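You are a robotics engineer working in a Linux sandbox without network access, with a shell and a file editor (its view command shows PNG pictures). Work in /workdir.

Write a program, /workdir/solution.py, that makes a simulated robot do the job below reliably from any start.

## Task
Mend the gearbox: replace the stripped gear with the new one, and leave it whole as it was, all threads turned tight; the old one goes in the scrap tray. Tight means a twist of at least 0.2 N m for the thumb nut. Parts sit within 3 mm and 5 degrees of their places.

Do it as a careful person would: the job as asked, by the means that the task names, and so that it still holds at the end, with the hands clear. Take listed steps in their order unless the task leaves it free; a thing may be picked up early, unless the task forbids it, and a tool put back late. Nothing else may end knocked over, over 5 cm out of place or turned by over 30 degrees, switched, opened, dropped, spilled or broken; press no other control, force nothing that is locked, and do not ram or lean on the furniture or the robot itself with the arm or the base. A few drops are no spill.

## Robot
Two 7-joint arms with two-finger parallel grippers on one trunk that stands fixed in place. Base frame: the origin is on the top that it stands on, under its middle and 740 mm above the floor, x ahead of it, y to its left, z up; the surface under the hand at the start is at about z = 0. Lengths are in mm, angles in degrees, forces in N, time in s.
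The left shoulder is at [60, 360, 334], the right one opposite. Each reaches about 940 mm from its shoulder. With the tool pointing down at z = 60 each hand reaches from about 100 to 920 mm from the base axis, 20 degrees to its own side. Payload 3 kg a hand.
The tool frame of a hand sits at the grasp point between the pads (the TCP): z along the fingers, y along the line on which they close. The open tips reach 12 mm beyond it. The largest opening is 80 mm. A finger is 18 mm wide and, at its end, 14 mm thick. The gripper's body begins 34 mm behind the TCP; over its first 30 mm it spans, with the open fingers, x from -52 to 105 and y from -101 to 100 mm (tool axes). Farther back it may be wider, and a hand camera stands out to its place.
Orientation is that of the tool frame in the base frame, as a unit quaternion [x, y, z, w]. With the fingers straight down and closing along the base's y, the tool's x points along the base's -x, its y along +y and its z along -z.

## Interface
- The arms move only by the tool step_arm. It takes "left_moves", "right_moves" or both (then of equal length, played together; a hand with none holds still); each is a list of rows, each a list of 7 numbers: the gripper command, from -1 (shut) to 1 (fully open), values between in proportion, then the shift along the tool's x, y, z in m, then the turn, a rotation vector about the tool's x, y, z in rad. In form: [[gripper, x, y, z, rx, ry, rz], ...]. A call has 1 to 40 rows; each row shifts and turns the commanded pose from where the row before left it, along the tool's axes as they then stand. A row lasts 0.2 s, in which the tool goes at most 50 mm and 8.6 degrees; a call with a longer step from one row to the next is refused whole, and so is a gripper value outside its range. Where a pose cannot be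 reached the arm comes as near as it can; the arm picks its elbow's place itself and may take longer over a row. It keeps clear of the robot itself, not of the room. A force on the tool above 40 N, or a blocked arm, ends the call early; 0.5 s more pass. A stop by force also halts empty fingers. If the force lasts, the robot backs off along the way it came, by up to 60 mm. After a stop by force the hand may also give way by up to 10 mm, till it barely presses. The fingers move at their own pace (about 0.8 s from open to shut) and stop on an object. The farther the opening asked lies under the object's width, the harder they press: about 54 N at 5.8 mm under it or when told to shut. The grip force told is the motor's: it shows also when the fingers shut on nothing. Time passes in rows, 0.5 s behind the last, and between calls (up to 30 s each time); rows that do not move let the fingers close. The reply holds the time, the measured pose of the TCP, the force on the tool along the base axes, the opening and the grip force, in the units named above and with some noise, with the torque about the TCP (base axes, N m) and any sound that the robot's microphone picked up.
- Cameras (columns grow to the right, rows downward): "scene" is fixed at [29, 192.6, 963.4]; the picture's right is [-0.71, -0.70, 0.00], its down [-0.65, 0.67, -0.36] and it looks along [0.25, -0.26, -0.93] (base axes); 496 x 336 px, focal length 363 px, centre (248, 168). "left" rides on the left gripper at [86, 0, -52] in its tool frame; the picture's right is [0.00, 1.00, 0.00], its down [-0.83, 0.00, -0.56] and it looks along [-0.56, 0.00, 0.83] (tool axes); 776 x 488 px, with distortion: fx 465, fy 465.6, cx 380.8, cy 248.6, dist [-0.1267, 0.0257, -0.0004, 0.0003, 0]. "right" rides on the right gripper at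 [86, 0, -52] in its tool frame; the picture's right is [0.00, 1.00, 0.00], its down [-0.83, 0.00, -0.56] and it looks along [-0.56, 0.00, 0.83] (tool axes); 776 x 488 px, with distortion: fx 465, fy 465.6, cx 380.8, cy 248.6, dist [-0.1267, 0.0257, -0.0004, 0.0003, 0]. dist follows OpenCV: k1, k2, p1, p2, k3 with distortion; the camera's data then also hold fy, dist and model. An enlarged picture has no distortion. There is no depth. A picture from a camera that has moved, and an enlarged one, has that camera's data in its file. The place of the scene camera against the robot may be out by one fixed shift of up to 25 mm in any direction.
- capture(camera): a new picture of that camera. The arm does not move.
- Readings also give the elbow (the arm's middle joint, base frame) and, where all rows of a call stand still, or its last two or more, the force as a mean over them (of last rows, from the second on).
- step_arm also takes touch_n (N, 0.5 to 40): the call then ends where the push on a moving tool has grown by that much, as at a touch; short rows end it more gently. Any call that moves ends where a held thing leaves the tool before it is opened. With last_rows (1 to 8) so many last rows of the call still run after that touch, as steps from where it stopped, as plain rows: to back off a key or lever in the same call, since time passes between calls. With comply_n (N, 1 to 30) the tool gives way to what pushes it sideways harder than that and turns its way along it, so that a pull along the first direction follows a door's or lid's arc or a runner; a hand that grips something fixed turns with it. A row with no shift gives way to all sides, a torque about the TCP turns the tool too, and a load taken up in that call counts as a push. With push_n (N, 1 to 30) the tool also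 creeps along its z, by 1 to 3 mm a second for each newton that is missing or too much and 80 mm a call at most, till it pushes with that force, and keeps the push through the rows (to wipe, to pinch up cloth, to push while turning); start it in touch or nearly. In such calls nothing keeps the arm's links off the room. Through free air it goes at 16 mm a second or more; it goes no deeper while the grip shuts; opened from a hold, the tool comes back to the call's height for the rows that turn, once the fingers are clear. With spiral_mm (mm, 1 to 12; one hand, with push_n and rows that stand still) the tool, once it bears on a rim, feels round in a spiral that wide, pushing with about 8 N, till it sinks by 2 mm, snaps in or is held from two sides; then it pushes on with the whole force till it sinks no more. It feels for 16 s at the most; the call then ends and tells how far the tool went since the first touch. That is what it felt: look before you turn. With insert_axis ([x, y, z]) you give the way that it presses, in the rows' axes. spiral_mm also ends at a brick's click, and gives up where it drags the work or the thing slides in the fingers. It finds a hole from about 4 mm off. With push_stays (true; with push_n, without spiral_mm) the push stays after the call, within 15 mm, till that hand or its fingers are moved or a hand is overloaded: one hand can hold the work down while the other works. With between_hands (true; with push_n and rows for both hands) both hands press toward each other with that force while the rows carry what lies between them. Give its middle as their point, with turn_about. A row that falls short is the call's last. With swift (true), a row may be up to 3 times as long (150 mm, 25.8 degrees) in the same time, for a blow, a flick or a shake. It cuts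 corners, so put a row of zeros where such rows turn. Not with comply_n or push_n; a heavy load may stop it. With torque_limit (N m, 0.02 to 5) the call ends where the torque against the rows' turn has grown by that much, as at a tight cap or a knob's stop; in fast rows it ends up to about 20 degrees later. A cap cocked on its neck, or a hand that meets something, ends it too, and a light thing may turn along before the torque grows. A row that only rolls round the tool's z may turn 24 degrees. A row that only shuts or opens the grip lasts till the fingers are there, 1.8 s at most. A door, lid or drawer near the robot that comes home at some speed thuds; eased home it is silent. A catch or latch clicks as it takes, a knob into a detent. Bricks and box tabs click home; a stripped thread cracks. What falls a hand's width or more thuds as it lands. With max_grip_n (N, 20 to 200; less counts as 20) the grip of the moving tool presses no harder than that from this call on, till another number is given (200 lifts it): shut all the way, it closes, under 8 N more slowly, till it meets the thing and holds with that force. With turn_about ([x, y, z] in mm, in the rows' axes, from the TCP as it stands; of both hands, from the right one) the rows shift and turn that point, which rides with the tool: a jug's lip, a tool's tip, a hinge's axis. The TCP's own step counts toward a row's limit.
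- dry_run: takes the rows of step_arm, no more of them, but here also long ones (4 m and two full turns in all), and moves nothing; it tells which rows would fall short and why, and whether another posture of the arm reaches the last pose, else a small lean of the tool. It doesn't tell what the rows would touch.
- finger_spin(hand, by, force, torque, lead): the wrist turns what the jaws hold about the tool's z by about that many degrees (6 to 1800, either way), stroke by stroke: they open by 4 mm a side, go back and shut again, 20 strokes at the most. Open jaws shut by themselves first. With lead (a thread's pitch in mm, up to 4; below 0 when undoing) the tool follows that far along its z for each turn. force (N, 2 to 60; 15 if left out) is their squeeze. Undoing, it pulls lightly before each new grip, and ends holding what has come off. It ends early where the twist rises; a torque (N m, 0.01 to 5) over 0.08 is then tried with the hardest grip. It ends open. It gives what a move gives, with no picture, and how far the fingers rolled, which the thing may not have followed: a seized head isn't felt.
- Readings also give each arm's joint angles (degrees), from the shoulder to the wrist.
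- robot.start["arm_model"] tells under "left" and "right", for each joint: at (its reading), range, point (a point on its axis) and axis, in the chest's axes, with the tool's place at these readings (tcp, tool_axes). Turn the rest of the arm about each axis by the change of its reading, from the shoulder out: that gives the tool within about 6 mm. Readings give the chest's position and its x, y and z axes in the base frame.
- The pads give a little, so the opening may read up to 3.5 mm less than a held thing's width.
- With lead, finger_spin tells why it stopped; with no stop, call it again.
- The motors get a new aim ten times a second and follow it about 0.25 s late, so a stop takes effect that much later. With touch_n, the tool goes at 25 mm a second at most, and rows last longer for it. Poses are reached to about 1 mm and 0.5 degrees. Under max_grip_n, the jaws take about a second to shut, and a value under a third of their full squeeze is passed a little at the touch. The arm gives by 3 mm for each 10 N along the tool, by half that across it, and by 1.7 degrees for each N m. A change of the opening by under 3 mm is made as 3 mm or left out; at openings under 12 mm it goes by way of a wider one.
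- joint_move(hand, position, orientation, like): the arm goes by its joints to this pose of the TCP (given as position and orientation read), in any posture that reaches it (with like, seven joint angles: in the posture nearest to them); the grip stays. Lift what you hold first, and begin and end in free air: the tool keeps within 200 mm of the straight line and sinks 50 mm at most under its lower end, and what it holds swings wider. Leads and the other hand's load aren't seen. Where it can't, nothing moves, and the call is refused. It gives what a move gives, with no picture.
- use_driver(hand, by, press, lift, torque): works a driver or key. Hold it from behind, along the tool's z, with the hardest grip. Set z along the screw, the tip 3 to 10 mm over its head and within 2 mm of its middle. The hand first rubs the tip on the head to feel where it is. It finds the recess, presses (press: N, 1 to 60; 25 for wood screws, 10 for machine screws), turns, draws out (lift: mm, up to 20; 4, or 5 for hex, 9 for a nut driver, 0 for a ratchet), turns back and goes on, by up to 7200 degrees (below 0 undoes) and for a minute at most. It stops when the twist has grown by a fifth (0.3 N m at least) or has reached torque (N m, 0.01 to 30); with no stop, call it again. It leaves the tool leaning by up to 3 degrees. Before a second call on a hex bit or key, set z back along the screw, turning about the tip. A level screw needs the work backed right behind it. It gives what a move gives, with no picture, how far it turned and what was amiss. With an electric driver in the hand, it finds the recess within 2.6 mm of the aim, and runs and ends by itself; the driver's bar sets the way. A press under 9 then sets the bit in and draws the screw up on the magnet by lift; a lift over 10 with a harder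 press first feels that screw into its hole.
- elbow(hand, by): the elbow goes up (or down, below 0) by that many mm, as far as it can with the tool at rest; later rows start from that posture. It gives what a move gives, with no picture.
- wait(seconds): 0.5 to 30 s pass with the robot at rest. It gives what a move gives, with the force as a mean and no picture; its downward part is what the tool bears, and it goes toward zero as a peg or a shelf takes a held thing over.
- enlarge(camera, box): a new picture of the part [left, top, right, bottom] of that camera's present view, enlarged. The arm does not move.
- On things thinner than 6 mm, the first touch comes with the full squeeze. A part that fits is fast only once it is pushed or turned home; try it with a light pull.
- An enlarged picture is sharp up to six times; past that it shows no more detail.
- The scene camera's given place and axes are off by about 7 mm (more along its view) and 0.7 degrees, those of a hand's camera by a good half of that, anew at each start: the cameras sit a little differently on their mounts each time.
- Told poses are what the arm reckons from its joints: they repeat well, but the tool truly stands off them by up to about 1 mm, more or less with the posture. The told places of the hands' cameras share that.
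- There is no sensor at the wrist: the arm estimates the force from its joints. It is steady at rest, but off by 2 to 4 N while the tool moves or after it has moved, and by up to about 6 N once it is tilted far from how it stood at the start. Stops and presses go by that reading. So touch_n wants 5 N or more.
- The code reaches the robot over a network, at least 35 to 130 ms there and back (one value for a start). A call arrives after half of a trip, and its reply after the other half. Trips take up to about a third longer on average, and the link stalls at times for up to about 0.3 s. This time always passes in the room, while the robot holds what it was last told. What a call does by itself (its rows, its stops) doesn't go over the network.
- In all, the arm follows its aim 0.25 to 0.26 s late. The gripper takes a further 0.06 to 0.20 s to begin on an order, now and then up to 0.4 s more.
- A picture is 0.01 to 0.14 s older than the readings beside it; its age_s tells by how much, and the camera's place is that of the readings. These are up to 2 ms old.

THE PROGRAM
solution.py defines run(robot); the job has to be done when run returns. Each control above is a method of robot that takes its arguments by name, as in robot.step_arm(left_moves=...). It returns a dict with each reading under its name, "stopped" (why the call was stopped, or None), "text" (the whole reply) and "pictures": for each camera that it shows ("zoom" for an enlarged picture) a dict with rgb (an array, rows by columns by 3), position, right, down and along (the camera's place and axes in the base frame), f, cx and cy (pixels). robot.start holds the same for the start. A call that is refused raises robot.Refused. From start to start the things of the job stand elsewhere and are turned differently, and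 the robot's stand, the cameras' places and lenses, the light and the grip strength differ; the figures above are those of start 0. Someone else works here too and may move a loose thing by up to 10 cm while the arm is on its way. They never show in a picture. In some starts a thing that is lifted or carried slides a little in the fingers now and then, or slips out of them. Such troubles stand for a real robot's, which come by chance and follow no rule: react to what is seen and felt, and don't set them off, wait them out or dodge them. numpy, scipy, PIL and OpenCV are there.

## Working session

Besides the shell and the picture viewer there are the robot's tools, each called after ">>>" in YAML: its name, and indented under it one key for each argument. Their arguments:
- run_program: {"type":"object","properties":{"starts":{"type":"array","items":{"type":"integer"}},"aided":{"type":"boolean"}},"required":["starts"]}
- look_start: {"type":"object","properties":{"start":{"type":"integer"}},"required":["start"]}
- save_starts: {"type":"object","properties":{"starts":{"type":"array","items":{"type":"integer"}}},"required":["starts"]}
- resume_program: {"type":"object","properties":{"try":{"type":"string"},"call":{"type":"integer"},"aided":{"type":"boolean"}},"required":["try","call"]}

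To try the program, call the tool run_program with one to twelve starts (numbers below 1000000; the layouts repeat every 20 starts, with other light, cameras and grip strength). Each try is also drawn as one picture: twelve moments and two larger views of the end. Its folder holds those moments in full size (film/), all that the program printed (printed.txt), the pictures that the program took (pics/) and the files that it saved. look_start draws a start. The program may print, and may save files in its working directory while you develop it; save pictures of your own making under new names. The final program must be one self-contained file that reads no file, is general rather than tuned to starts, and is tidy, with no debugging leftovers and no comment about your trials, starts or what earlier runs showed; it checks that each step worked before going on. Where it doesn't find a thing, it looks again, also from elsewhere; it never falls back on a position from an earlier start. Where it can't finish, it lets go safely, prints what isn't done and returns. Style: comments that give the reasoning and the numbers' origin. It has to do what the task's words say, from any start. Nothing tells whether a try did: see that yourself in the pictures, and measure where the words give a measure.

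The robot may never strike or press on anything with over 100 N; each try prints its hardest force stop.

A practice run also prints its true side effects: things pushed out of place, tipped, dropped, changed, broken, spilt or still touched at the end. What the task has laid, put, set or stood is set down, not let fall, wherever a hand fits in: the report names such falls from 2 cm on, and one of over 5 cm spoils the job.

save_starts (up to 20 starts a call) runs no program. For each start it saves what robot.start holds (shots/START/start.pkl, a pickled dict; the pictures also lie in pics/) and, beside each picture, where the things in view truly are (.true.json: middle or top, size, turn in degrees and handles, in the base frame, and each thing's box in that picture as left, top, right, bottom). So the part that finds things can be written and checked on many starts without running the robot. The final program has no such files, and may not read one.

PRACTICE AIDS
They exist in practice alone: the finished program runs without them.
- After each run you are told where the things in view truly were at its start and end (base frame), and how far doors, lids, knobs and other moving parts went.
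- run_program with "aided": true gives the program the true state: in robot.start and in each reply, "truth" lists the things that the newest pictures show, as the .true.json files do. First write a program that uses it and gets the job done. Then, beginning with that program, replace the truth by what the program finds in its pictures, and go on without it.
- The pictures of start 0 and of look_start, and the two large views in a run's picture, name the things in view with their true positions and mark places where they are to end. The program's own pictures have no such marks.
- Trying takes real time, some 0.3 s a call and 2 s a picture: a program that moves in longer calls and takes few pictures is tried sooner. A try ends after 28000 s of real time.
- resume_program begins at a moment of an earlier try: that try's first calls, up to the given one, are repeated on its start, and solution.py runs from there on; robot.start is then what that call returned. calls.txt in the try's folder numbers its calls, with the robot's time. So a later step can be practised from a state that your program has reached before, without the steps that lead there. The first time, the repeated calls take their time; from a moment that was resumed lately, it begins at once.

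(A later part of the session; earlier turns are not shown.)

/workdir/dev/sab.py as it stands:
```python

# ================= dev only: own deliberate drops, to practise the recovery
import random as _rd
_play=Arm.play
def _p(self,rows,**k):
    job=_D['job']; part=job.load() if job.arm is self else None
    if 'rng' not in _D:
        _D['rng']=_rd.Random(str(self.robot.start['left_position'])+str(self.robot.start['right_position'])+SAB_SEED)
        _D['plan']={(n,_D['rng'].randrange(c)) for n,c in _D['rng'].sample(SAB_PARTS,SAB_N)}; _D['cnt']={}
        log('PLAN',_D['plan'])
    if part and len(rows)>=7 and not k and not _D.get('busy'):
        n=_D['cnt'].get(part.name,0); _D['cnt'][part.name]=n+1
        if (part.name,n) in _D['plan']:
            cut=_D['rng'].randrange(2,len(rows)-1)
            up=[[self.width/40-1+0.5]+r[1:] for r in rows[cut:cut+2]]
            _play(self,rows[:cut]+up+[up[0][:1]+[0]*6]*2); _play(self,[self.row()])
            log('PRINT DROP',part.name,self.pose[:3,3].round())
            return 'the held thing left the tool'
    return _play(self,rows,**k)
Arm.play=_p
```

```bash
cd /workdir/dev && wc -l core.py arm.py see.py job.py debug.py sab.py && cat build.sh build_sab.sh && cat job.py
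```

```text
  433 core.py
  142 arm.py
  353 see.py
  665 job.py
   74 debug.py
   20 sab.py
 1687 total
#!/bin/bash
cd /workdir/dev; cat core.py arm.py see.py job.py > lib.py
if [ "$1" = final ]; then cp lib.py ../solution.py; else cat lib.py debug.py > ../solution.py; fi
python -m py_compile ../solution.py && python -m pyflakes lib.py 2>/dev/null; wc -l ../solution.py
#!/bin/bash
cd /workdir/dev; ./build.sh >/dev/null
{ cat lib.py debug.py; echo "SAB_SEED='$1'; SAB_N=${2:-2}; SAB_PARTS=${3:-[('thumb nut',4),('cover',2),('blue gear',2),('stripped gear',1),('new gear',1)]}"; cat sab.py; } > ../solution.py
python -m py_compile ../solution.py


# ---------------------------------------------------------------- the job

# Pointing down, an arm turns its hand easily between these distances from its shoulder, and tolerably
# up to SPARE beyond them.
NEAR, FAR, SPARE = 430.0, 740.0, 60.0
LOOK = 60.0  # from this far over its grip, the hand's camera has a part near the middle of its picture
SIGHT = np.linspace((-15, 0, 14), (-86, 0, 52 + LOOK), 8)  # the camera's line of sight then, in the grip's frame
# Grips. On a seated nut the pads slip at about 0.012 N m for each newton, so a nut cannot be overdone.
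FIRM_N, SPIN_N, HARDEST_N = 40, 25, 200
TOUCH_N = 6  # just over the force estimate's error
TIGHT = 0.3  # N m: what is asked, and 0.1 for the estimate's error
EMPTY = 13.0  # an opening under this is narrower than anything that is held here
MIDDLE = level(380, 0, 250, 0)  # free air between the arms, over the box and short of the leaflet
MEETING = (355, 0, 245)  # where the hands meet, pointing at each other, well over the box
# Places to look from. The hand stays under 420 mm: the wrist must keep clear of the shelf over the table.
STATIONS = [leaning(position, (0, pitch, 0), 0) for position, pitch in (
    ((350, 0, 410), 30), ((350, 0, 380), 12), ((380, -200, 300), 34), ((380, 200, 300), 34), ((330, 0, 300), 42))]

Grasp = namedtuple('Grasp', 'pose width worth')


def backed(pose, by):
    """A hand's pose, drawn back along its fingers."""
    return pose @ frame((0, 0, by))


class Job:
    def __init__(self, robot):
        self.arms = [Arm(robot, 'left'), Arm(robot, 'right')]
        self.arm = self.arms[0]  # the one at work; the other waits on its perch
        self.bench = Bench()
        self.misses = 0  # failed tries of the present step

    # ------------------------------------------------------------ getting about

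    def load(self):
        return next(iter(self.bench.on(self.arm)), None)

    def check(self, stop=None):
        """After a move: what was held is still held, and nothing stopped the arm."""
        arm, part = self.arm, self.load()
        if part and stop:
            arm.play([arm.row()] * 2)  # lets the fingers shut, if they have come to be empty
        if part and arm.width < EMPTY:
            part.put(None)
            raise Trouble(f'the {part.name} slipped out of the fingers')
        if stop:
            raise Trouble(stop)

    def feel(self, goal, step, force):
        """Go toward a pose until something is in the way; says whether something was."""
        stop = self.arm.move(goal, step=step, touch_n=force)
        if stop and 'left the tool' in stop:
            self.check(stop)
        self.check()
        return bool(stop)

    def shift(self, goal, step=10):
        self.check(self.arm.move(goal, step=step))

    def travel(self, goal):
        """Up, across and down, as low as leaves 10 mm of room: what falls then falls least. Over the
        table 35 mm are kept, for a part may lie there unseen. Close to the robot, the hand may have
        to do its turning at the other end of the way."""
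        arm, bench, part = self.arm, self.bench, self.load()
        points = np.vstack([BODY, fingers(arm.opening or arm.width)] + ([apply(part.local, part.corners)] if part else []))
        options = []
        for height in np.arange(60, 320, 10):
            start, end = (raised(pose, max(height - pose[2, 3], 0)) for pose in (arm.pose, goal))
            across = frame(end[:3, 3] - start[:3, 3])
            for via, detour in ((across @ start, 40), (inverse(across) @ end, 40), (end, 0)):
                swept = apply_each(arm.way(start, via, 12) + arm.way(via, end, 12), points)
                room = min(bench.clearance(swept, [bench.stands]).min(), swept[..., 2].min() - 25, 10)
                options.append((room, min(bench.stands.distance(swept).min(), 10), -height - detour, [start, via, end]))
            if room == 10:
                break
        self.check(arm.move(*max(options, key=lambda option: option[:3])[3], goal, step=22 if part else 40))

    def straighten(self):
        """Undo the twist that the arm gathers as it picks its elbow's place move by move."""
        self.travel(MIDDLE)
        self.check(self.arm.swing(MIDDLE))

    def retire(self, arm):
        self.check(arm.swing(arm.gate) or arm.move(arm.perch))

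    def use(self, arm):
        if arm is not self.arm:
            self.straighten()
            self.retire(self.arm)
            self.arm = arm
            self.check(arm.move(arm.gate) or arm.swing(MIDDLE))

    def reach(self, arm, points):
        """By how much the worst of the points lies within the arm's easy range."""
        d = arm.distance(points)
        return np.minimum(d - NEAR, FAR - d).min(-1)

    def arm_for(self, *points):
        """The arm at work if it suits these points about as well as the other."""
        return max(self.arms, key=lambda arm: min(self.reach(arm, points), 0) + 10 * (arm is self.arm))

    def ease(self, poses, opening, arm=None):
        """How well the hand fits at each pose. 20 mm of room are plenty for its body and 3 for the
        fingers; the last joint should keep 45 degrees from its stops, and the wrist 30 mm from full
        stretch. After a miss, some other side is favoured, so that the next try sees and takes things
        differently, and whatever is like a pose that the arm fell short of is shunned."""
        arm, poses = arm or self.arm, np.asarray(poses)
        body, tips = (self.bench.clearance(apply_each(poses, points)) for points in (BODY, fingers(opening)))
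        bend = np.abs(wrap(heading(poses) - arm.easy_yaw(poses[:, :3, 3])))
        wrist = arm.distance(backed(poses, 200 + LOOK)[:, :3, 3])
        worth = (np.minimum(body, 20) + 3 * np.minimum(body - 4, 0) + 2 * np.minimum(tips, 3) + 20 * np.minimum(tips - 0.5, 0)
                 - 0.02 * bend - 0.5 * np.maximum(bend - 115, 0)
                 - 0.2 * np.maximum(NEAR - SPARE - wrist, 0) - np.maximum(wrist - FAR - 30, 0)
                 + 3 * min(self.misses, 3) * np.cos(np.radians(heading(poses) + 137 * self.misses)))
        for barred in arm.barred:
            near = np.linalg.norm(poses[:, :2, 3] - barred[:2, 3], axis=1) < 70
            worth -= 25 * near * np.maximum(1 - np.abs(wrap(heading(poses) - heading(barred))) / 90, 0)
        return worth

    def ease_at_box(self, poses, opening, arm=None):
        """Facing across the box, the camera sees most of it."""
        return self.ease(poses, opening, arm) + 5 * np.abs(np.asarray(poses)[:, :3, 1] @ self.bench.box.pose[:3, 0])

    # ------------------------------------------------------------ looking

    def search(self, *things):
        """Look from one place after another until all the things are found; returns those that are not."""
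        missing = list(things)
        for station in np.roll(STATIONS, -(self.misses // 3), axis=0):
            if missing:
                self.travel(station)
                view = self.arm.look()
                missing = [thing for thing in missing if not self.bench.find(view, thing)]
        return missing

    def locate(self, thing):
        if self.search(thing):
            raise Trouble(f'the {thing.name} is nowhere to be seen')

    def lost(self, thing):
        """A thing is not where it was. Find it, then begin the step again."""
        self.locate(thing)
        raise Trouble(f'the {thing.name} was not in its place')

    def look_at_box(self):
        view = self.arm.look()
        if not self.bench.see_box(view):
            self.lost(self.bench.box)
        return view

    def look_at(self, part):
        if part.carrier is self.bench.box:
            seen = self.bench.see_fitted(self.look_at_box(), part)
        else:
            seen = self.bench.see_loose(self.arm.look(), part)
        if not seen:
            self.lost(part)

    def calibrate(self, arm):
        """The camera sits up to 10 mm off its told place. Seen from four sides, the box must come out
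        at one place, flat on the table: that tells the camera's true place on the hand."""
        box = self.bench.box
        self.use(arm)
        start = level(*box.pose[:2, 3], 0, heading(box.pose))
        aim = apply(start, (0, 0, 50))
        away = np.r_[unit(aim[:2] - arm.shoulder), 0]
        outward = np.cross([0, 0, 1], away) * np.clip((520 - arm.distance(aim)) / 10, -10, 20)  # eases the reach
        sights = []
        for aside, yaw in [(0, -100), (12, -30), (-12, 40), (0, 110)][::-arm.sign]:
            self.travel(backed(leaning(aim, outward + aside * away, arm.easy_yaw(aim) + yaw), 130))
            view = arm.look()
            box.put(start)
            if not self.bench.see_box(view, 16, 6):
                self.lost(box)
            sights.append((view.pose, inverse(view.pose) @ box.pose))

        def misfit(x):  # in standard deviations of the arm's own error
            true = frame(x[6:9]) @ start @ frame(turn=x[9:])
            return np.concatenate([numbers(inverse(true) @ told @ frame(x[:3], x[3:6]) @ seen)
                                   / [0.4, 0.4, 0.5, 0.3, 0.3, 0.2] for told, seen in sights])

        likely = np.array([5, 5, 5, 0.5, 0.5, 0.5, 20, 20, 1, 0.4, 0.4, 5])
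        x = least_squares(lambda x: np.r_[misfit(x), x / likely], np.zeros(12), loss='soft_l1').x
        box.put(frame(x[6:9]) @ start @ frame(turn=x[9:]))
        if np.abs(misfit(x)).max() > 6:
            raise Trouble('the views of the gearbox disagree')
        arm.mount, arm.calibrated = arm.mount @ frame(x[:3], x[3:6]), True

    def make_room(self):
        """Both hands rise over the leaflet's top, and the right one goes to its perch."""
        left, right = self.arms
        self.check(left.move(raised(left.pose, max(310 - left.pose[2, 3], 0)))
                   or right.move(raised(right.pose, max(310 - right.pose[2, 3], 0)), right.gate, right.perch))

    def survey(self):
        bench = self.bench
        if bench.box in self.search(bench.box, bench.leaflet):
            raise Trouble('the gearbox is nowhere to be seen')
        for arm in self.arms:
            if not arm.calibrated:
                self.calibrate(arm)
        missing = self.search(bench.tray, bench.board, bench.leaflet, bench.new)
        if bench.tray in missing or bench.new in missing:
            raise Trouble('not found: ' + ', '.join(thing.name for thing in missing))

    # ------------------------------------------------------------ taking a part

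    def grasp_for(self, part, arm):
        """The best pose of a hand on a part, with the part's width there and its worth. In the box a
        part is taken straight from above; elsewhere as straight as the room and a tilt of 40 degrees
        allow, and from a side where nothing hides it."""
        bench, options = self.bench, []
        in_box = part.carrier is bench.box
        for way in part.ways:
            fit = tilt(way.frames) < 1 if in_box else tilt(part.pose @ way.frames) < 40
            if fit.any():
                frames, opening = way.frames[fit], way.width + 9
                worth = (self.ease_at_box if in_box else self.ease)(part.pose @ frames, opening, arm)
                if not in_box:
                    worth += 0.7 * np.minimum(bench.clearance(apply_each(part.pose @ frames, SIGHT), [part]) - 12, 0)
                if part is bench.cover and not in_box:  # the same grip has to do at the box too
                    worth += np.minimum(self.ease(raised(bench.box.pose, part.seat) @ frames, opening, arm) - 10, 0)
                worth -= 0.4 * np.minimum(tilt(frames), 180 - tilt(frames)) + 1.5 * way.short
                options.append(Grasp(part.pose @ frames[worth.argmax()], way.width, worth.max()))
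        if not options:
            self.lost(part)
        return max(options, key=lambda grasp: grasp.worth)

    def come_over(self, part):
        """Bring the open hand over a part until it is seen where it was seen last, for it may be on the
        move. Returns the pose in which to grip it, and its width."""
        arm, carrier = self.arm, part.carrier
        goal, width, _ = self.grasp_for(part, arm)
        for _ in range(5):
            arm.opening, before = width + 9, part.place
            self.travel(backed(goal, LOOK))
            self.look_at(part)
            if part.carrier is not carrier:
                raise Trouble(f'the {part.name} turns out to be on its pin')
            goal, width, _ = self.grasp_for(part, arm)
            moved = np.linalg.norm(part.place - before)
            if moved < 2.5 and apart(backed(goal, LOOK), arm.pose) < 25:
                arm.opening = width + 9
                return goal, width
            if moved > 25:
                break
        raise Trouble(f'the {part.name} has moved')

    def reach_down(self, goal):
        """Bring the open fingers down round a part, feeling for anything in their way."""
        arm = self.arm
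        self.shift(backed(goal, 30), 20)
        if self.feel(goal, 4, 8):
            if (inverse(goal) @ arm.pose)[2, 3] > 3:
                raise Trouble('the fingers met something on their way down')
            self.shift(backed(arm.pose, 1))

    def shut_on(self, arm, part, goal, width):
        """Grip a part. The pads centre and square it; along them it sits as the hand missed its goal."""
        arm.grip(0, max_grip_n=FIRM_N)
        if not width - 5 < arm.width < width + 2.5:
            raise Trouble(f'the fingers missed the {part.name}')
        part.carrier, part.local = arm, frame((inverse(arm.pose) @ goal)[:3, 3] * [1, 0, 1]) @ inverse(goal) @ part.pose

    def pick_up(self, part, goal, width):
        """Lift the part between the fingers off its pin or off the table; put it back if it hangs on."""
        arm, bench = self.arm, self.bench
        pinned, z, turn = part.carrier is bench.box, part.local[2, 3], heading(part.local)
        self.shut_on(arm, part, goal, width)
        start, box = arm.pose, bench.box.pose
        caught = self.feel(raised(start, part.tip + 4 - z if pinned else 20), 4, 10)
        if pinned and not caught and bench.see_box(arm.look(), 6, 6):
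            caught = apply(inverse(box) @ bench.box.pose, (part.along, 0, 0))[2] > 5
        bench.box.put(box)
        if caught:
            self.feel(start, 4, 10)
            self.let_go(part)
            if pinned:
< truncated lines 298-372 >
... 0.1 * np.minimum(reach, 0) + 0.5 * np.minimum(reach + SPARE - 20, 0)
                 + 0.06 * np.minimum(poses[:, 0, 3] - 230, 0)  # if shifted toward the stands, it is still in reach
                 - 0.03 * np.linalg.norm(poses[:, :2, 3] - part.place[:2], axis=1))
        good = np.argsort(-worth)[:2000]
        return poses[good[np.argmax(worth[good] + 1.5 * self.ease(poses[good] @ hand, part.opening))]] @ hand

    def feel_down(self, goal):
        """Lower the hand to a little under the goal, or until it bears; returns its height over the goal.
        A stop short of the goal is tried again with more force, as it may have been the estimate's error."""
        for force in (TOUCH_N, TOUCH_N + 3):
            touched = self.feel(raised(goal, -3), 2, force)
            height = self.arm.pose[2, 3] - goal[2, 3]
            if not touched or height < 1.5:
                break
        return height

    def let_go(self, part):
        part.put(part.pose)
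        self.arm.grip(min(self.arm.width + 10, 80))

    def set_down(self, part, goal):
        """Set the held part down, the hand ending at the goal, and see how it lies. It is felt for from
        15 mm up: that far it can have slid down the pads and still be held."""
        self.travel(raised(goal, 36))
        self.shift(raised(goal, 15), 11)
        height = self.feel_down(goal)
        self.let_go(part)
        part.put(raised(part.pose, -height))
        self.shift(backed(self.arm.pose, LOOK), 20)
        self.look_at(part)

    def lay_down(self, part, arms):
        self.bench.see_held(self.arm.look(), part)
        self.set_down(part, self.free_spot(part, arms))

    def set_aside(self, part):
        self.fetch(part)
        self.lay_down(part, [self.arm])

    def scrap(self, part):
        bench = self.bench

        def in_tray():
            poses = [level(*bench.tray.place[:2], TRAY_FLOOR, yaw) @ inverse(part.local) for yaw in range(0, 360, 15)]
            return poses[np.argmax(self.ease(poses, part.opening))]

        self.fetch(part, bench.tray.place)
        self.travel(raised(in_tray(), 130))
        view = self.arm.look()
        bench.see_held(view, part)
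        if not bench.see_tray(view):
            self.lost(bench.tray)
        self.set_down(part, in_tray())
        if not bench.in_tray(part):
            raise Trouble(f'the {part.name} is not in the tray')

    # ------------------------------------------------------------ putting parts on their pins

    def phase_for(self, part):
        """How a part must be turned in the box. Wheels of m and n teeth, turned by a and b, mesh where
        m a + n b = 180 (mod 360); the double gear's big wheel is turned half a tooth from its pinion."""
        bench = self.bench
        red, new, green = (heading(inverse(bench.box.pose) @ p.pose) for p in (bench.red, bench.new, bench.green))
        if part is bench.new:  # of the two turns that suit the red gear, the one that lets the blue one in
            return min((-0.6 * red, -0.6 * red + 18), key=lambda a: abs(wrap(10 * a - 14 * green)))
        if part is bench.blue:
            return (180 - 14 * green - wrap(10 * new - 14 * green) / 2) / 22
        return 0.0

    def carrying(self, part, motion):
        """The hand's pose that moves the held part so, in the part's own frame."""
        return part.pose @ motion @ inverse(part.local)

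    def aim(self, part, rest):
        """Bring the held part just over its pin by sight; returns the hand's pose with the part at rest."""
        bench, arm = self.bench, self.arm

        def hand_at(z, turn):
            return bench.box.pose @ level(part.along, 0, z, self.phase_for(part) + turn) @ inverse(part.local)

        turns = np.arange(0, 359, part.pitch or 10)
        turn = turns[np.argmax(self.ease_at_box([hand_at(rest, t) for t in turns], part.opening))]
        self.travel(hand_at(part.tip + 12, turn))
        for _ in range(3):
            bench.see_held(self.look_at_box(), part)
            turn = min(turns, key=lambda t: apart(arm.pose, hand_at(part.tip + 12, t)))
            if apart(arm.pose, hand_at(part.tip + 12, turn)) < 3:
                break
            self.shift(hand_at(part.tip + 12, turn))
        self.shift(hand_at(part.tip + 3, turn), 4)
        self.shift(hand_at(part.tip + 2, turn))
        return hand_at(rest, turn)

    def sway(self, part):
        """Let the cover bear on the studs, 2 mm of the arm's give making about 6 N, and sway it so that
        each end in turn passes over all places within 3 mm: a hole drops on its stud as it passes."""
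        t = np.linspace(0, 2 * np.pi, 38)
        sways = [level(0.7 * np.sin(5 * a), 1.2 * np.sin(3 * a), -1, 1.6 * np.sin(2 * a)) for a in t]
        self.check(self.arm.move(*[self.carrying(part, sway) for sway in sways]))

    def slide_on(self, part):
        """Lower the held part down its pin by feel; returns how far over its rest it stopped."""
        bench, arm = self.bench, self.arm
        rest = NUT_LOOSE if part in bench.nuts else part.seat
        goal = self.aim(part, rest)
        height = self.feel_down(goal)
        if part is bench.cover:
            for _ in range(2):
                if height > 2:
                    self.sway(part)
                    height = self.feel_down(goal)
        elif height > part.tip - rest - 2.5:  # it stands on the pin's tip
            arm.play([arm.row()] * 2, push_n=6, spiral_mm=3, insert_axis=(-(arm.pose @ FLIP)[2, :3]).tolist())
            self.check()
            height = arm.pose[2, 3] - goal[2, 3]
        for angle in (4, -8, 11, -15):  # tooth on tooth: try to either side
            if 1.5 < height < 11 and len(part.phases) > 1:
                self.shift(raised(arm.pose, 2))
                self.shift(self.carrying(part, level(0, 0, 0, angle)))
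                height = self.feel_down(raised(arm.pose, goal[2, 3] - arm.pose[2, 3]))
        return height

    def put_on(self, part):
        """Put a part on its pin. If it will not go down, lay it aside: the next try grips it afresh."""
        bench = self.bench
        self.fetch(part, apply(bench.box.pose, (part.along, 0, 0)))
        height = self.slide_on(part)
        if height > (3.5 if part in bench.nuts else 2):  # a nut may ride up to a turn higher on its thread's start
            self.feel(raised(self.arm.pose, part.tip + 5 - part.pose[2, 3]), 4, 12)
            self.lay_down(part, [self.arm])
            raise Trouble(f'the {part.name} stopped {height:.0f} mm over its place')
        if part is bench.new:  # turn it, and the red gear with it, till the blue one can mesh on both sides
            new, green = (heading(inverse(bench.box.pose) @ p.pose) for p in (part, bench.green))
            self.shift(self.carrying(part, level(0, 0, 0, wrap(14 * green - 10 * new) / 10)))
        self.let_go(part)
        bench.pin(part, NUT_LOOSE if part in bench.nuts else part.seat, heading(inverse(bench.box.pose) @ part.pose))
        self.shift(backed(self.arm.pose, LOOK), 20)

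    def seated(self, part):
        return part.carrier is self.bench.box and part.local[2, 3] <= part.seat

    def refit(self, part):
        """Put a gear or the cover in its place, and see that it sits there."""
        if self.seated(part):
            self.come_over(part)
        else:
            self.put_on(part)
            self.look_at(part)
        if not self.seated(part):
            raise Trouble(f'the {part.name} does not sit down')

    # ------------------------------------------------------------ the thumb nuts

    def on_nut(self, nut, yaw):
        return level(*(nut.pose @ nut.grip)[:3, 3], yaw)

    def stroke_range(self, nut):
        """The lowest and highest yaw between which the hand can turn freely on a nut: 240 degrees at most."""
        yaws = self.arm.easy_yaw(nut.place) + span(120, 10)
        room = self.bench.clearance(apply_each([self.on_nut(nut, yaw) for yaw in yaws], BODY))
        pairs = [(a, b) for a in range(len(yaws)) for b in range(a + 4, len(yaws))]
        a, b = max(pairs, key=lambda p: (min(room[p[0]:p[1] + 1].min(), 6), p[1] - p[0]))
        return yaws[a], yaws[b]

    def stroke(self, nut, yaw, angle, force):
        """Open, go to this yaw, shut and turn the nut, following its thread.
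        Near its shoulder the arm is folded, and holds its place only if the hand rolls more slowly."""
        arm = self.arm
        easy, fast = arm.easy_yaw(nut.place), 22 if arm.distance(nut.place) > NEAR + 10 else 14
        arm.opening = nut.opening
        self.check(arm.play([arm.row()] + arm.rows_rolling(yaw - easy - wrap(heading(arm.pose) - easy), fast)))
        rows = arm.rows_along(arm.path([self.on_nut(nut, yaw)]))
        rise = np.clip(nut.local[2, 3] + angle / 360, NUT_SEAT, NUT_LOOSE) - nut.local[2, 3]
        arm.opening = 0
        self.check(arm.play(rows + [arm.row()] + arm.rows_rolling(angle, fast, rise), max_grip_n=force))
        if not nut.width - 3 < arm.width < nut.width + 2:
            raise Trouble('the fingers missed the thumb nut')
        nut.local = raised(nut.local, rise)

    def spin(self, nut, turns, force=SPIN_N):
        """Turn a nut by at least so many turns (over 0 undoes it); the pads slip by some 4 per cent.
        A stroke may nudge the box by half a millimetre, so the hand is set anew after a dozen."""
        low, high = self.stroke_range(nut)
        count = int(abs(turns) * 360 / 0.96 / (high - low)) + 1
        angle = turns * 360 / 0.96 / count
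        for done in range(count):
            if done and done % 12 == 0:
                self.settle_on(nut)
            self.stroke(nut, (low + high - angle) / 2, angle, force)

    def unscrew(self, nut):
        """Break the nut loose with a firm grip, then spin it off its thread with most of a turn to spare.
        Returns the hand's pose on it."""
        self.spin(nut, 0.2, HARDEST_N)
        self.spin(nut, max(NUT_LOOSE - nut.local[2, 3], 0) + 0.9)
        return self.on_nut(nut, heading(self.arm.pose))

    def wring(self, nut):
        """One slow, firm stroke; returns the twist that the nut took. On a seated nut the twist swings as
        the pads ride over the knurl, once in 40 degrees, so it is read every 5 and the top two count."""
        arm, twists = self.arm, []
        self.stroke(nut, np.mean(self.stroke_range(nut)) + 22, -5, FIRM_N)
        for _ in range(8):
            twists.append(arm.twist)
            self.check(arm.play(arm.rows_rolling(-5, 6)))
        twists.append(arm.twist)
        arm.grip(nut.opening)
        idle = arm.twist
        arm.play([arm.row()] * 2)
        return np.mean(sorted(twists)[-2:]) - (idle + arm.twist) / 2

    def settle_on(self, nut):
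        """Bring the open fingers round a nut on its stud, by a fresh look."""
        self.back_off()
        self.reach_down(self.come_over(nut)[0])

    def screw_on(self, nut):
        """Spin the nut down, then wring it until two strokes have met the twist that is asked."""
        if nut.carrier is not self.bench.box:
            self.put_on(nut)
        self.use(self.arm_for(nut.place))
        self.settle_on(nut)
        self.spin(nut, NUT_SEAT - min(nut.local[2, 3], NUT_LOOSE) - 0.3)
        self.settle_on(nut)
        met = 0
        for _ in range(12):  # a turn and a half
            if met < 2:
                met += self.wring(nut) > TIGHT
        self.shift(raised(self.arm.pose, LOOK), 20)
        self.look_at(nut)
        if met < 2 or not self.seated(nut):
            raise Trouble('the thumb nut is not tight yet')

    # ------------------------------------------------------------ the whole

    def inspect(self):
        """A last look from high up at the tray, and from closer at every part of the box."""
        bench = self.bench
        self.locate(bench.tray)
        if not (bench.see_loose(self.arm.look(), bench.old) and bench.in_tray(bench.old)):
            self.scrap(bench.old)
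        poses = [raised(bench.box.pose, 200) @ level(0, 0, 0, yaw) for yaw in range(0, 360, 10)]
        self.travel(poses[np.argmax(self.ease_at_box(poses, self.arm.opening))])
        view = self.look_at_box()
        for part in bench.parts:
            if part is not bench.old and not (bench.see_fitted(view, part) and self.seated(part)):
                raise Trouble(f'the {part.name} is not seen in its place')

    def leave(self):
        """Set down whatever is still held, and take the hand away."""
        if self.load():
            self.lay_down(self.load(), [self.arm])
        self.straighten()
        self.retire(self.arm)

    def back_off(self):
        """Open empty fingers a little, rise clear of the things, and point straight down."""
        arm = self.arm
        if not self.load() and arm.opening == 0:
            arm.grip(min(max(arm.width + 10, 27), 80))
        if arm.pose[2, 3] < 140:
            clear = backed(arm.pose, 0 if self.load() else 20)
            high = raised(clear, max(140 - clear[2, 3], 0))
            self.check(arm.move(clear, high, level(*high[:3, 3], heading(high)), step=10))

    def attempt(self, step, *parts, tries=12):
        """Do a step, beginning it again after each trouble; says whether it was done."""
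        for self.misses in range(tries):
            try:
                if self.misses:
                    self.back_off()
                twisted = abs(self.arm.joints[2]) > 75  # the upper arm's twist
                if twisted and not self.load() and self.bench.box.pose is not None:
                    self.straighten()
                step(*parts)
                return True
            except Trouble as trouble:
                print(trouble)
        return False

    def steps(self):
        """The steps in their order, each with what it is called. Of the nuts, the one comes first that
        the arm at work reaches better."""
        bench = self.bench

        def nuts():
            return sorted(bench.nuts, key=lambda nut: -self.reach(self.arm, [apply(bench.box.pose, (nut.along, 0, 0))]))

        yield 'clearing the view', self.make_room
        yield 'finding the things', self.survey
        for part in (*nuts(), bench.cover, bench.blue):  # the blue gear overlaps the stripped one
            yield f'taking off the {part.name}', self.set_aside, part
        yield 'scrapping the stripped gear', self.scrap, bench.old
        for part in (bench.new, bench.blue, bench.cover):
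            yield f'putting on the {part.name}', self.refit, part
        for nut in nuts():
            yield 'screwing on a thumb nut', self.screw_on, nut
        yield 'the last check', self.inspect


def run(robot):
    job = Job(robot)
    for name, *step in job.steps():
        if not job.attempt(*step):
            print(f'Not done: {name}, and all that comes after it.')
            break
    else:
        print('The gearbox is mended, and the stripped gear lies in the scrap tray.')
    if not job.attempt(job.leave, tries=4):
        print('Not done: taking the hand away.')
```

```bash
cd /workdir/dev && sed -n 290,378p job.py
```

```text
        choice = self.arm_for(part.place, *goals)
        if self.reach(choice, [part.place, *goals]) < -SPARE:
            choice = self.arm_for(part.place)
        self.use(max(self.arms, key=lambda arm: self.grasp_for(part, arm).worth + 20 * (arm is choice)))
        goal, width = self.come_over(part)
        self.reach_down(goal)
        if part in self.bench.nuts and part.carrier:
            goal = self.unscrew(part)
        self.pick_up(part, goal, width)

    def fetch(self, part, *goals):
        """End with the part upright in a hand that reaches the goals. One that lay overturned goes from
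        hand to hand; one that lay on its side, or is in the wrong hand, is laid down and taken anew."""
        for _ in range(5):
            if self.load() is not part:
                self.take(part, goals)
            if tilt(part.local) > 120:
                self.turn_over(part)
            if tilt(part.local) > 22:
                self.lay_down(part, [self.arm])
            elif goals and self.reach(self.arm, goals) < -SPARE and self.arm_for(*goals) is not self.arm:
                self.lay_down(part, self.arms)
            else:
                return
        raise Trouble(f'the {part.name} cannot be brought upright')

    def turn_over(self, part):
        """The hands point at each other, their fingers crossed, and the free one takes the part's top."""
        giver, taker = self.arm, self.arms[self.arm is self.arms[0]]
        offer = leaning(MEETING, (-90 * giver.sign, 0, 0), 90 * giver.sign)
        facing = leaning(MEETING, (-90 * taker.sign, 0, 0), 0)
        self.bench.see_held(giver.look(), part)
        self.straighten()
        try:
            self.check(giver.swing(offer))
            self.shift(offer @ frame(turn=-lean(part.local @ FLIP)))  # the part's axis along the line between them
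            goal = frame((part.pose @ part.grip)[:3, 3] - MEETING) @ facing
            taker.opening = part.width + 20  # each arm is off by up to 1 mm, and so is the part in the hand
            self.check(taker.move(taker.gate) or taker.swing(backed(goal, LOOK)) or taker.move(backed(goal, 25)))
            self.check(taker.move(goal, step=4, touch_n=8))
            self.shut_on(taker, part, goal, part.width)
            self.arm = taker
        finally:
            idle = giver if self.arm is taker else taker
            idle.grip(min(max(idle.width + 12, 30), 80))
            if tilt(idle.pose) > 45:
                idle.move(backed(idle.pose, LOOK), step=10)
                idle.swing(idle.gate)
            idle.move(idle.perch)
            self.arm.swing(MIDDLE)
        self.check()

    # ------------------------------------------------------------ setting a part down

    def free_spot(self, part, arms):
        """The hand's pose at the nearest bare spot of the table where part and hand have room. A part
        held askew stands as upright as the hand's room over the table allows."""
        bench = self.bench
        for share in np.linspace(0, 1, 21):
            hand = part.resting(frame(turn=-share * lean(inverse(part.local)))) @ inverse(part.local)
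            if apply(hand, BODY)[:, 2].min() > 8 and tilt(hand) < 40:
                break
        places = grid(np.arange(140, 500, 14), span(330, 14), [0])
        poses = np.concatenate([shifted(level(0, 0, 0, yaw), places) for yaw in range(0, 360, 15 if part is bench.cover else 30)])
        room = bench.clearance(apply_each(poses, part.footprint), [bench.table])
        reach = np.min([self.reach(arm, poses[:, None, :3, 3]) for arm in arms], axis=0)
        worth = (np.minimum(room, 30) + 0.1 * np.minimum(reach, 0) + 0.5 * np.minimum(reach + SPARE - 20, 0)
                 + 0.06 * np.minimum(poses[:, 0, 3] - 230, 0)  # if shifted toward the stands, it is still in reach
                 - 0.03 * np.linalg.norm(poses[:, :2, 3] - part.place[:2], axis=1))
        good = np.argsort(-worth)[:2000]
        return poses[good[np.argmax(worth[good] + 1.5 * self.ease(poses[good] @ hand, part.opening))]] @ hand

    def feel_down(self, goal):
        """Lower the hand to a little under the goal, or until it bears; returns its height over the goal.
        A stop short of the goal is tried again with more force, as it may have been the estimate's error."""
        for force in (TOUCH_N, TOUCH_N + 3):
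            touched = self.feel(raised(goal, -3), 2, force)
            height = self.arm.pose[2, 3] - goal[2, 3]
            if not touched or height < 1.5:
                break
        return height

    def let_go(self, part):
        part.put(part.pose)
        self.arm.grip(min(self.arm.width + 10, 80))

    def set_down(self, part, goal):
        """Set the held part down, the hand ending at the goal, and see how it lies. It is felt for from
        15 mm up: that far it can have slid down the pads and still be held."""
```

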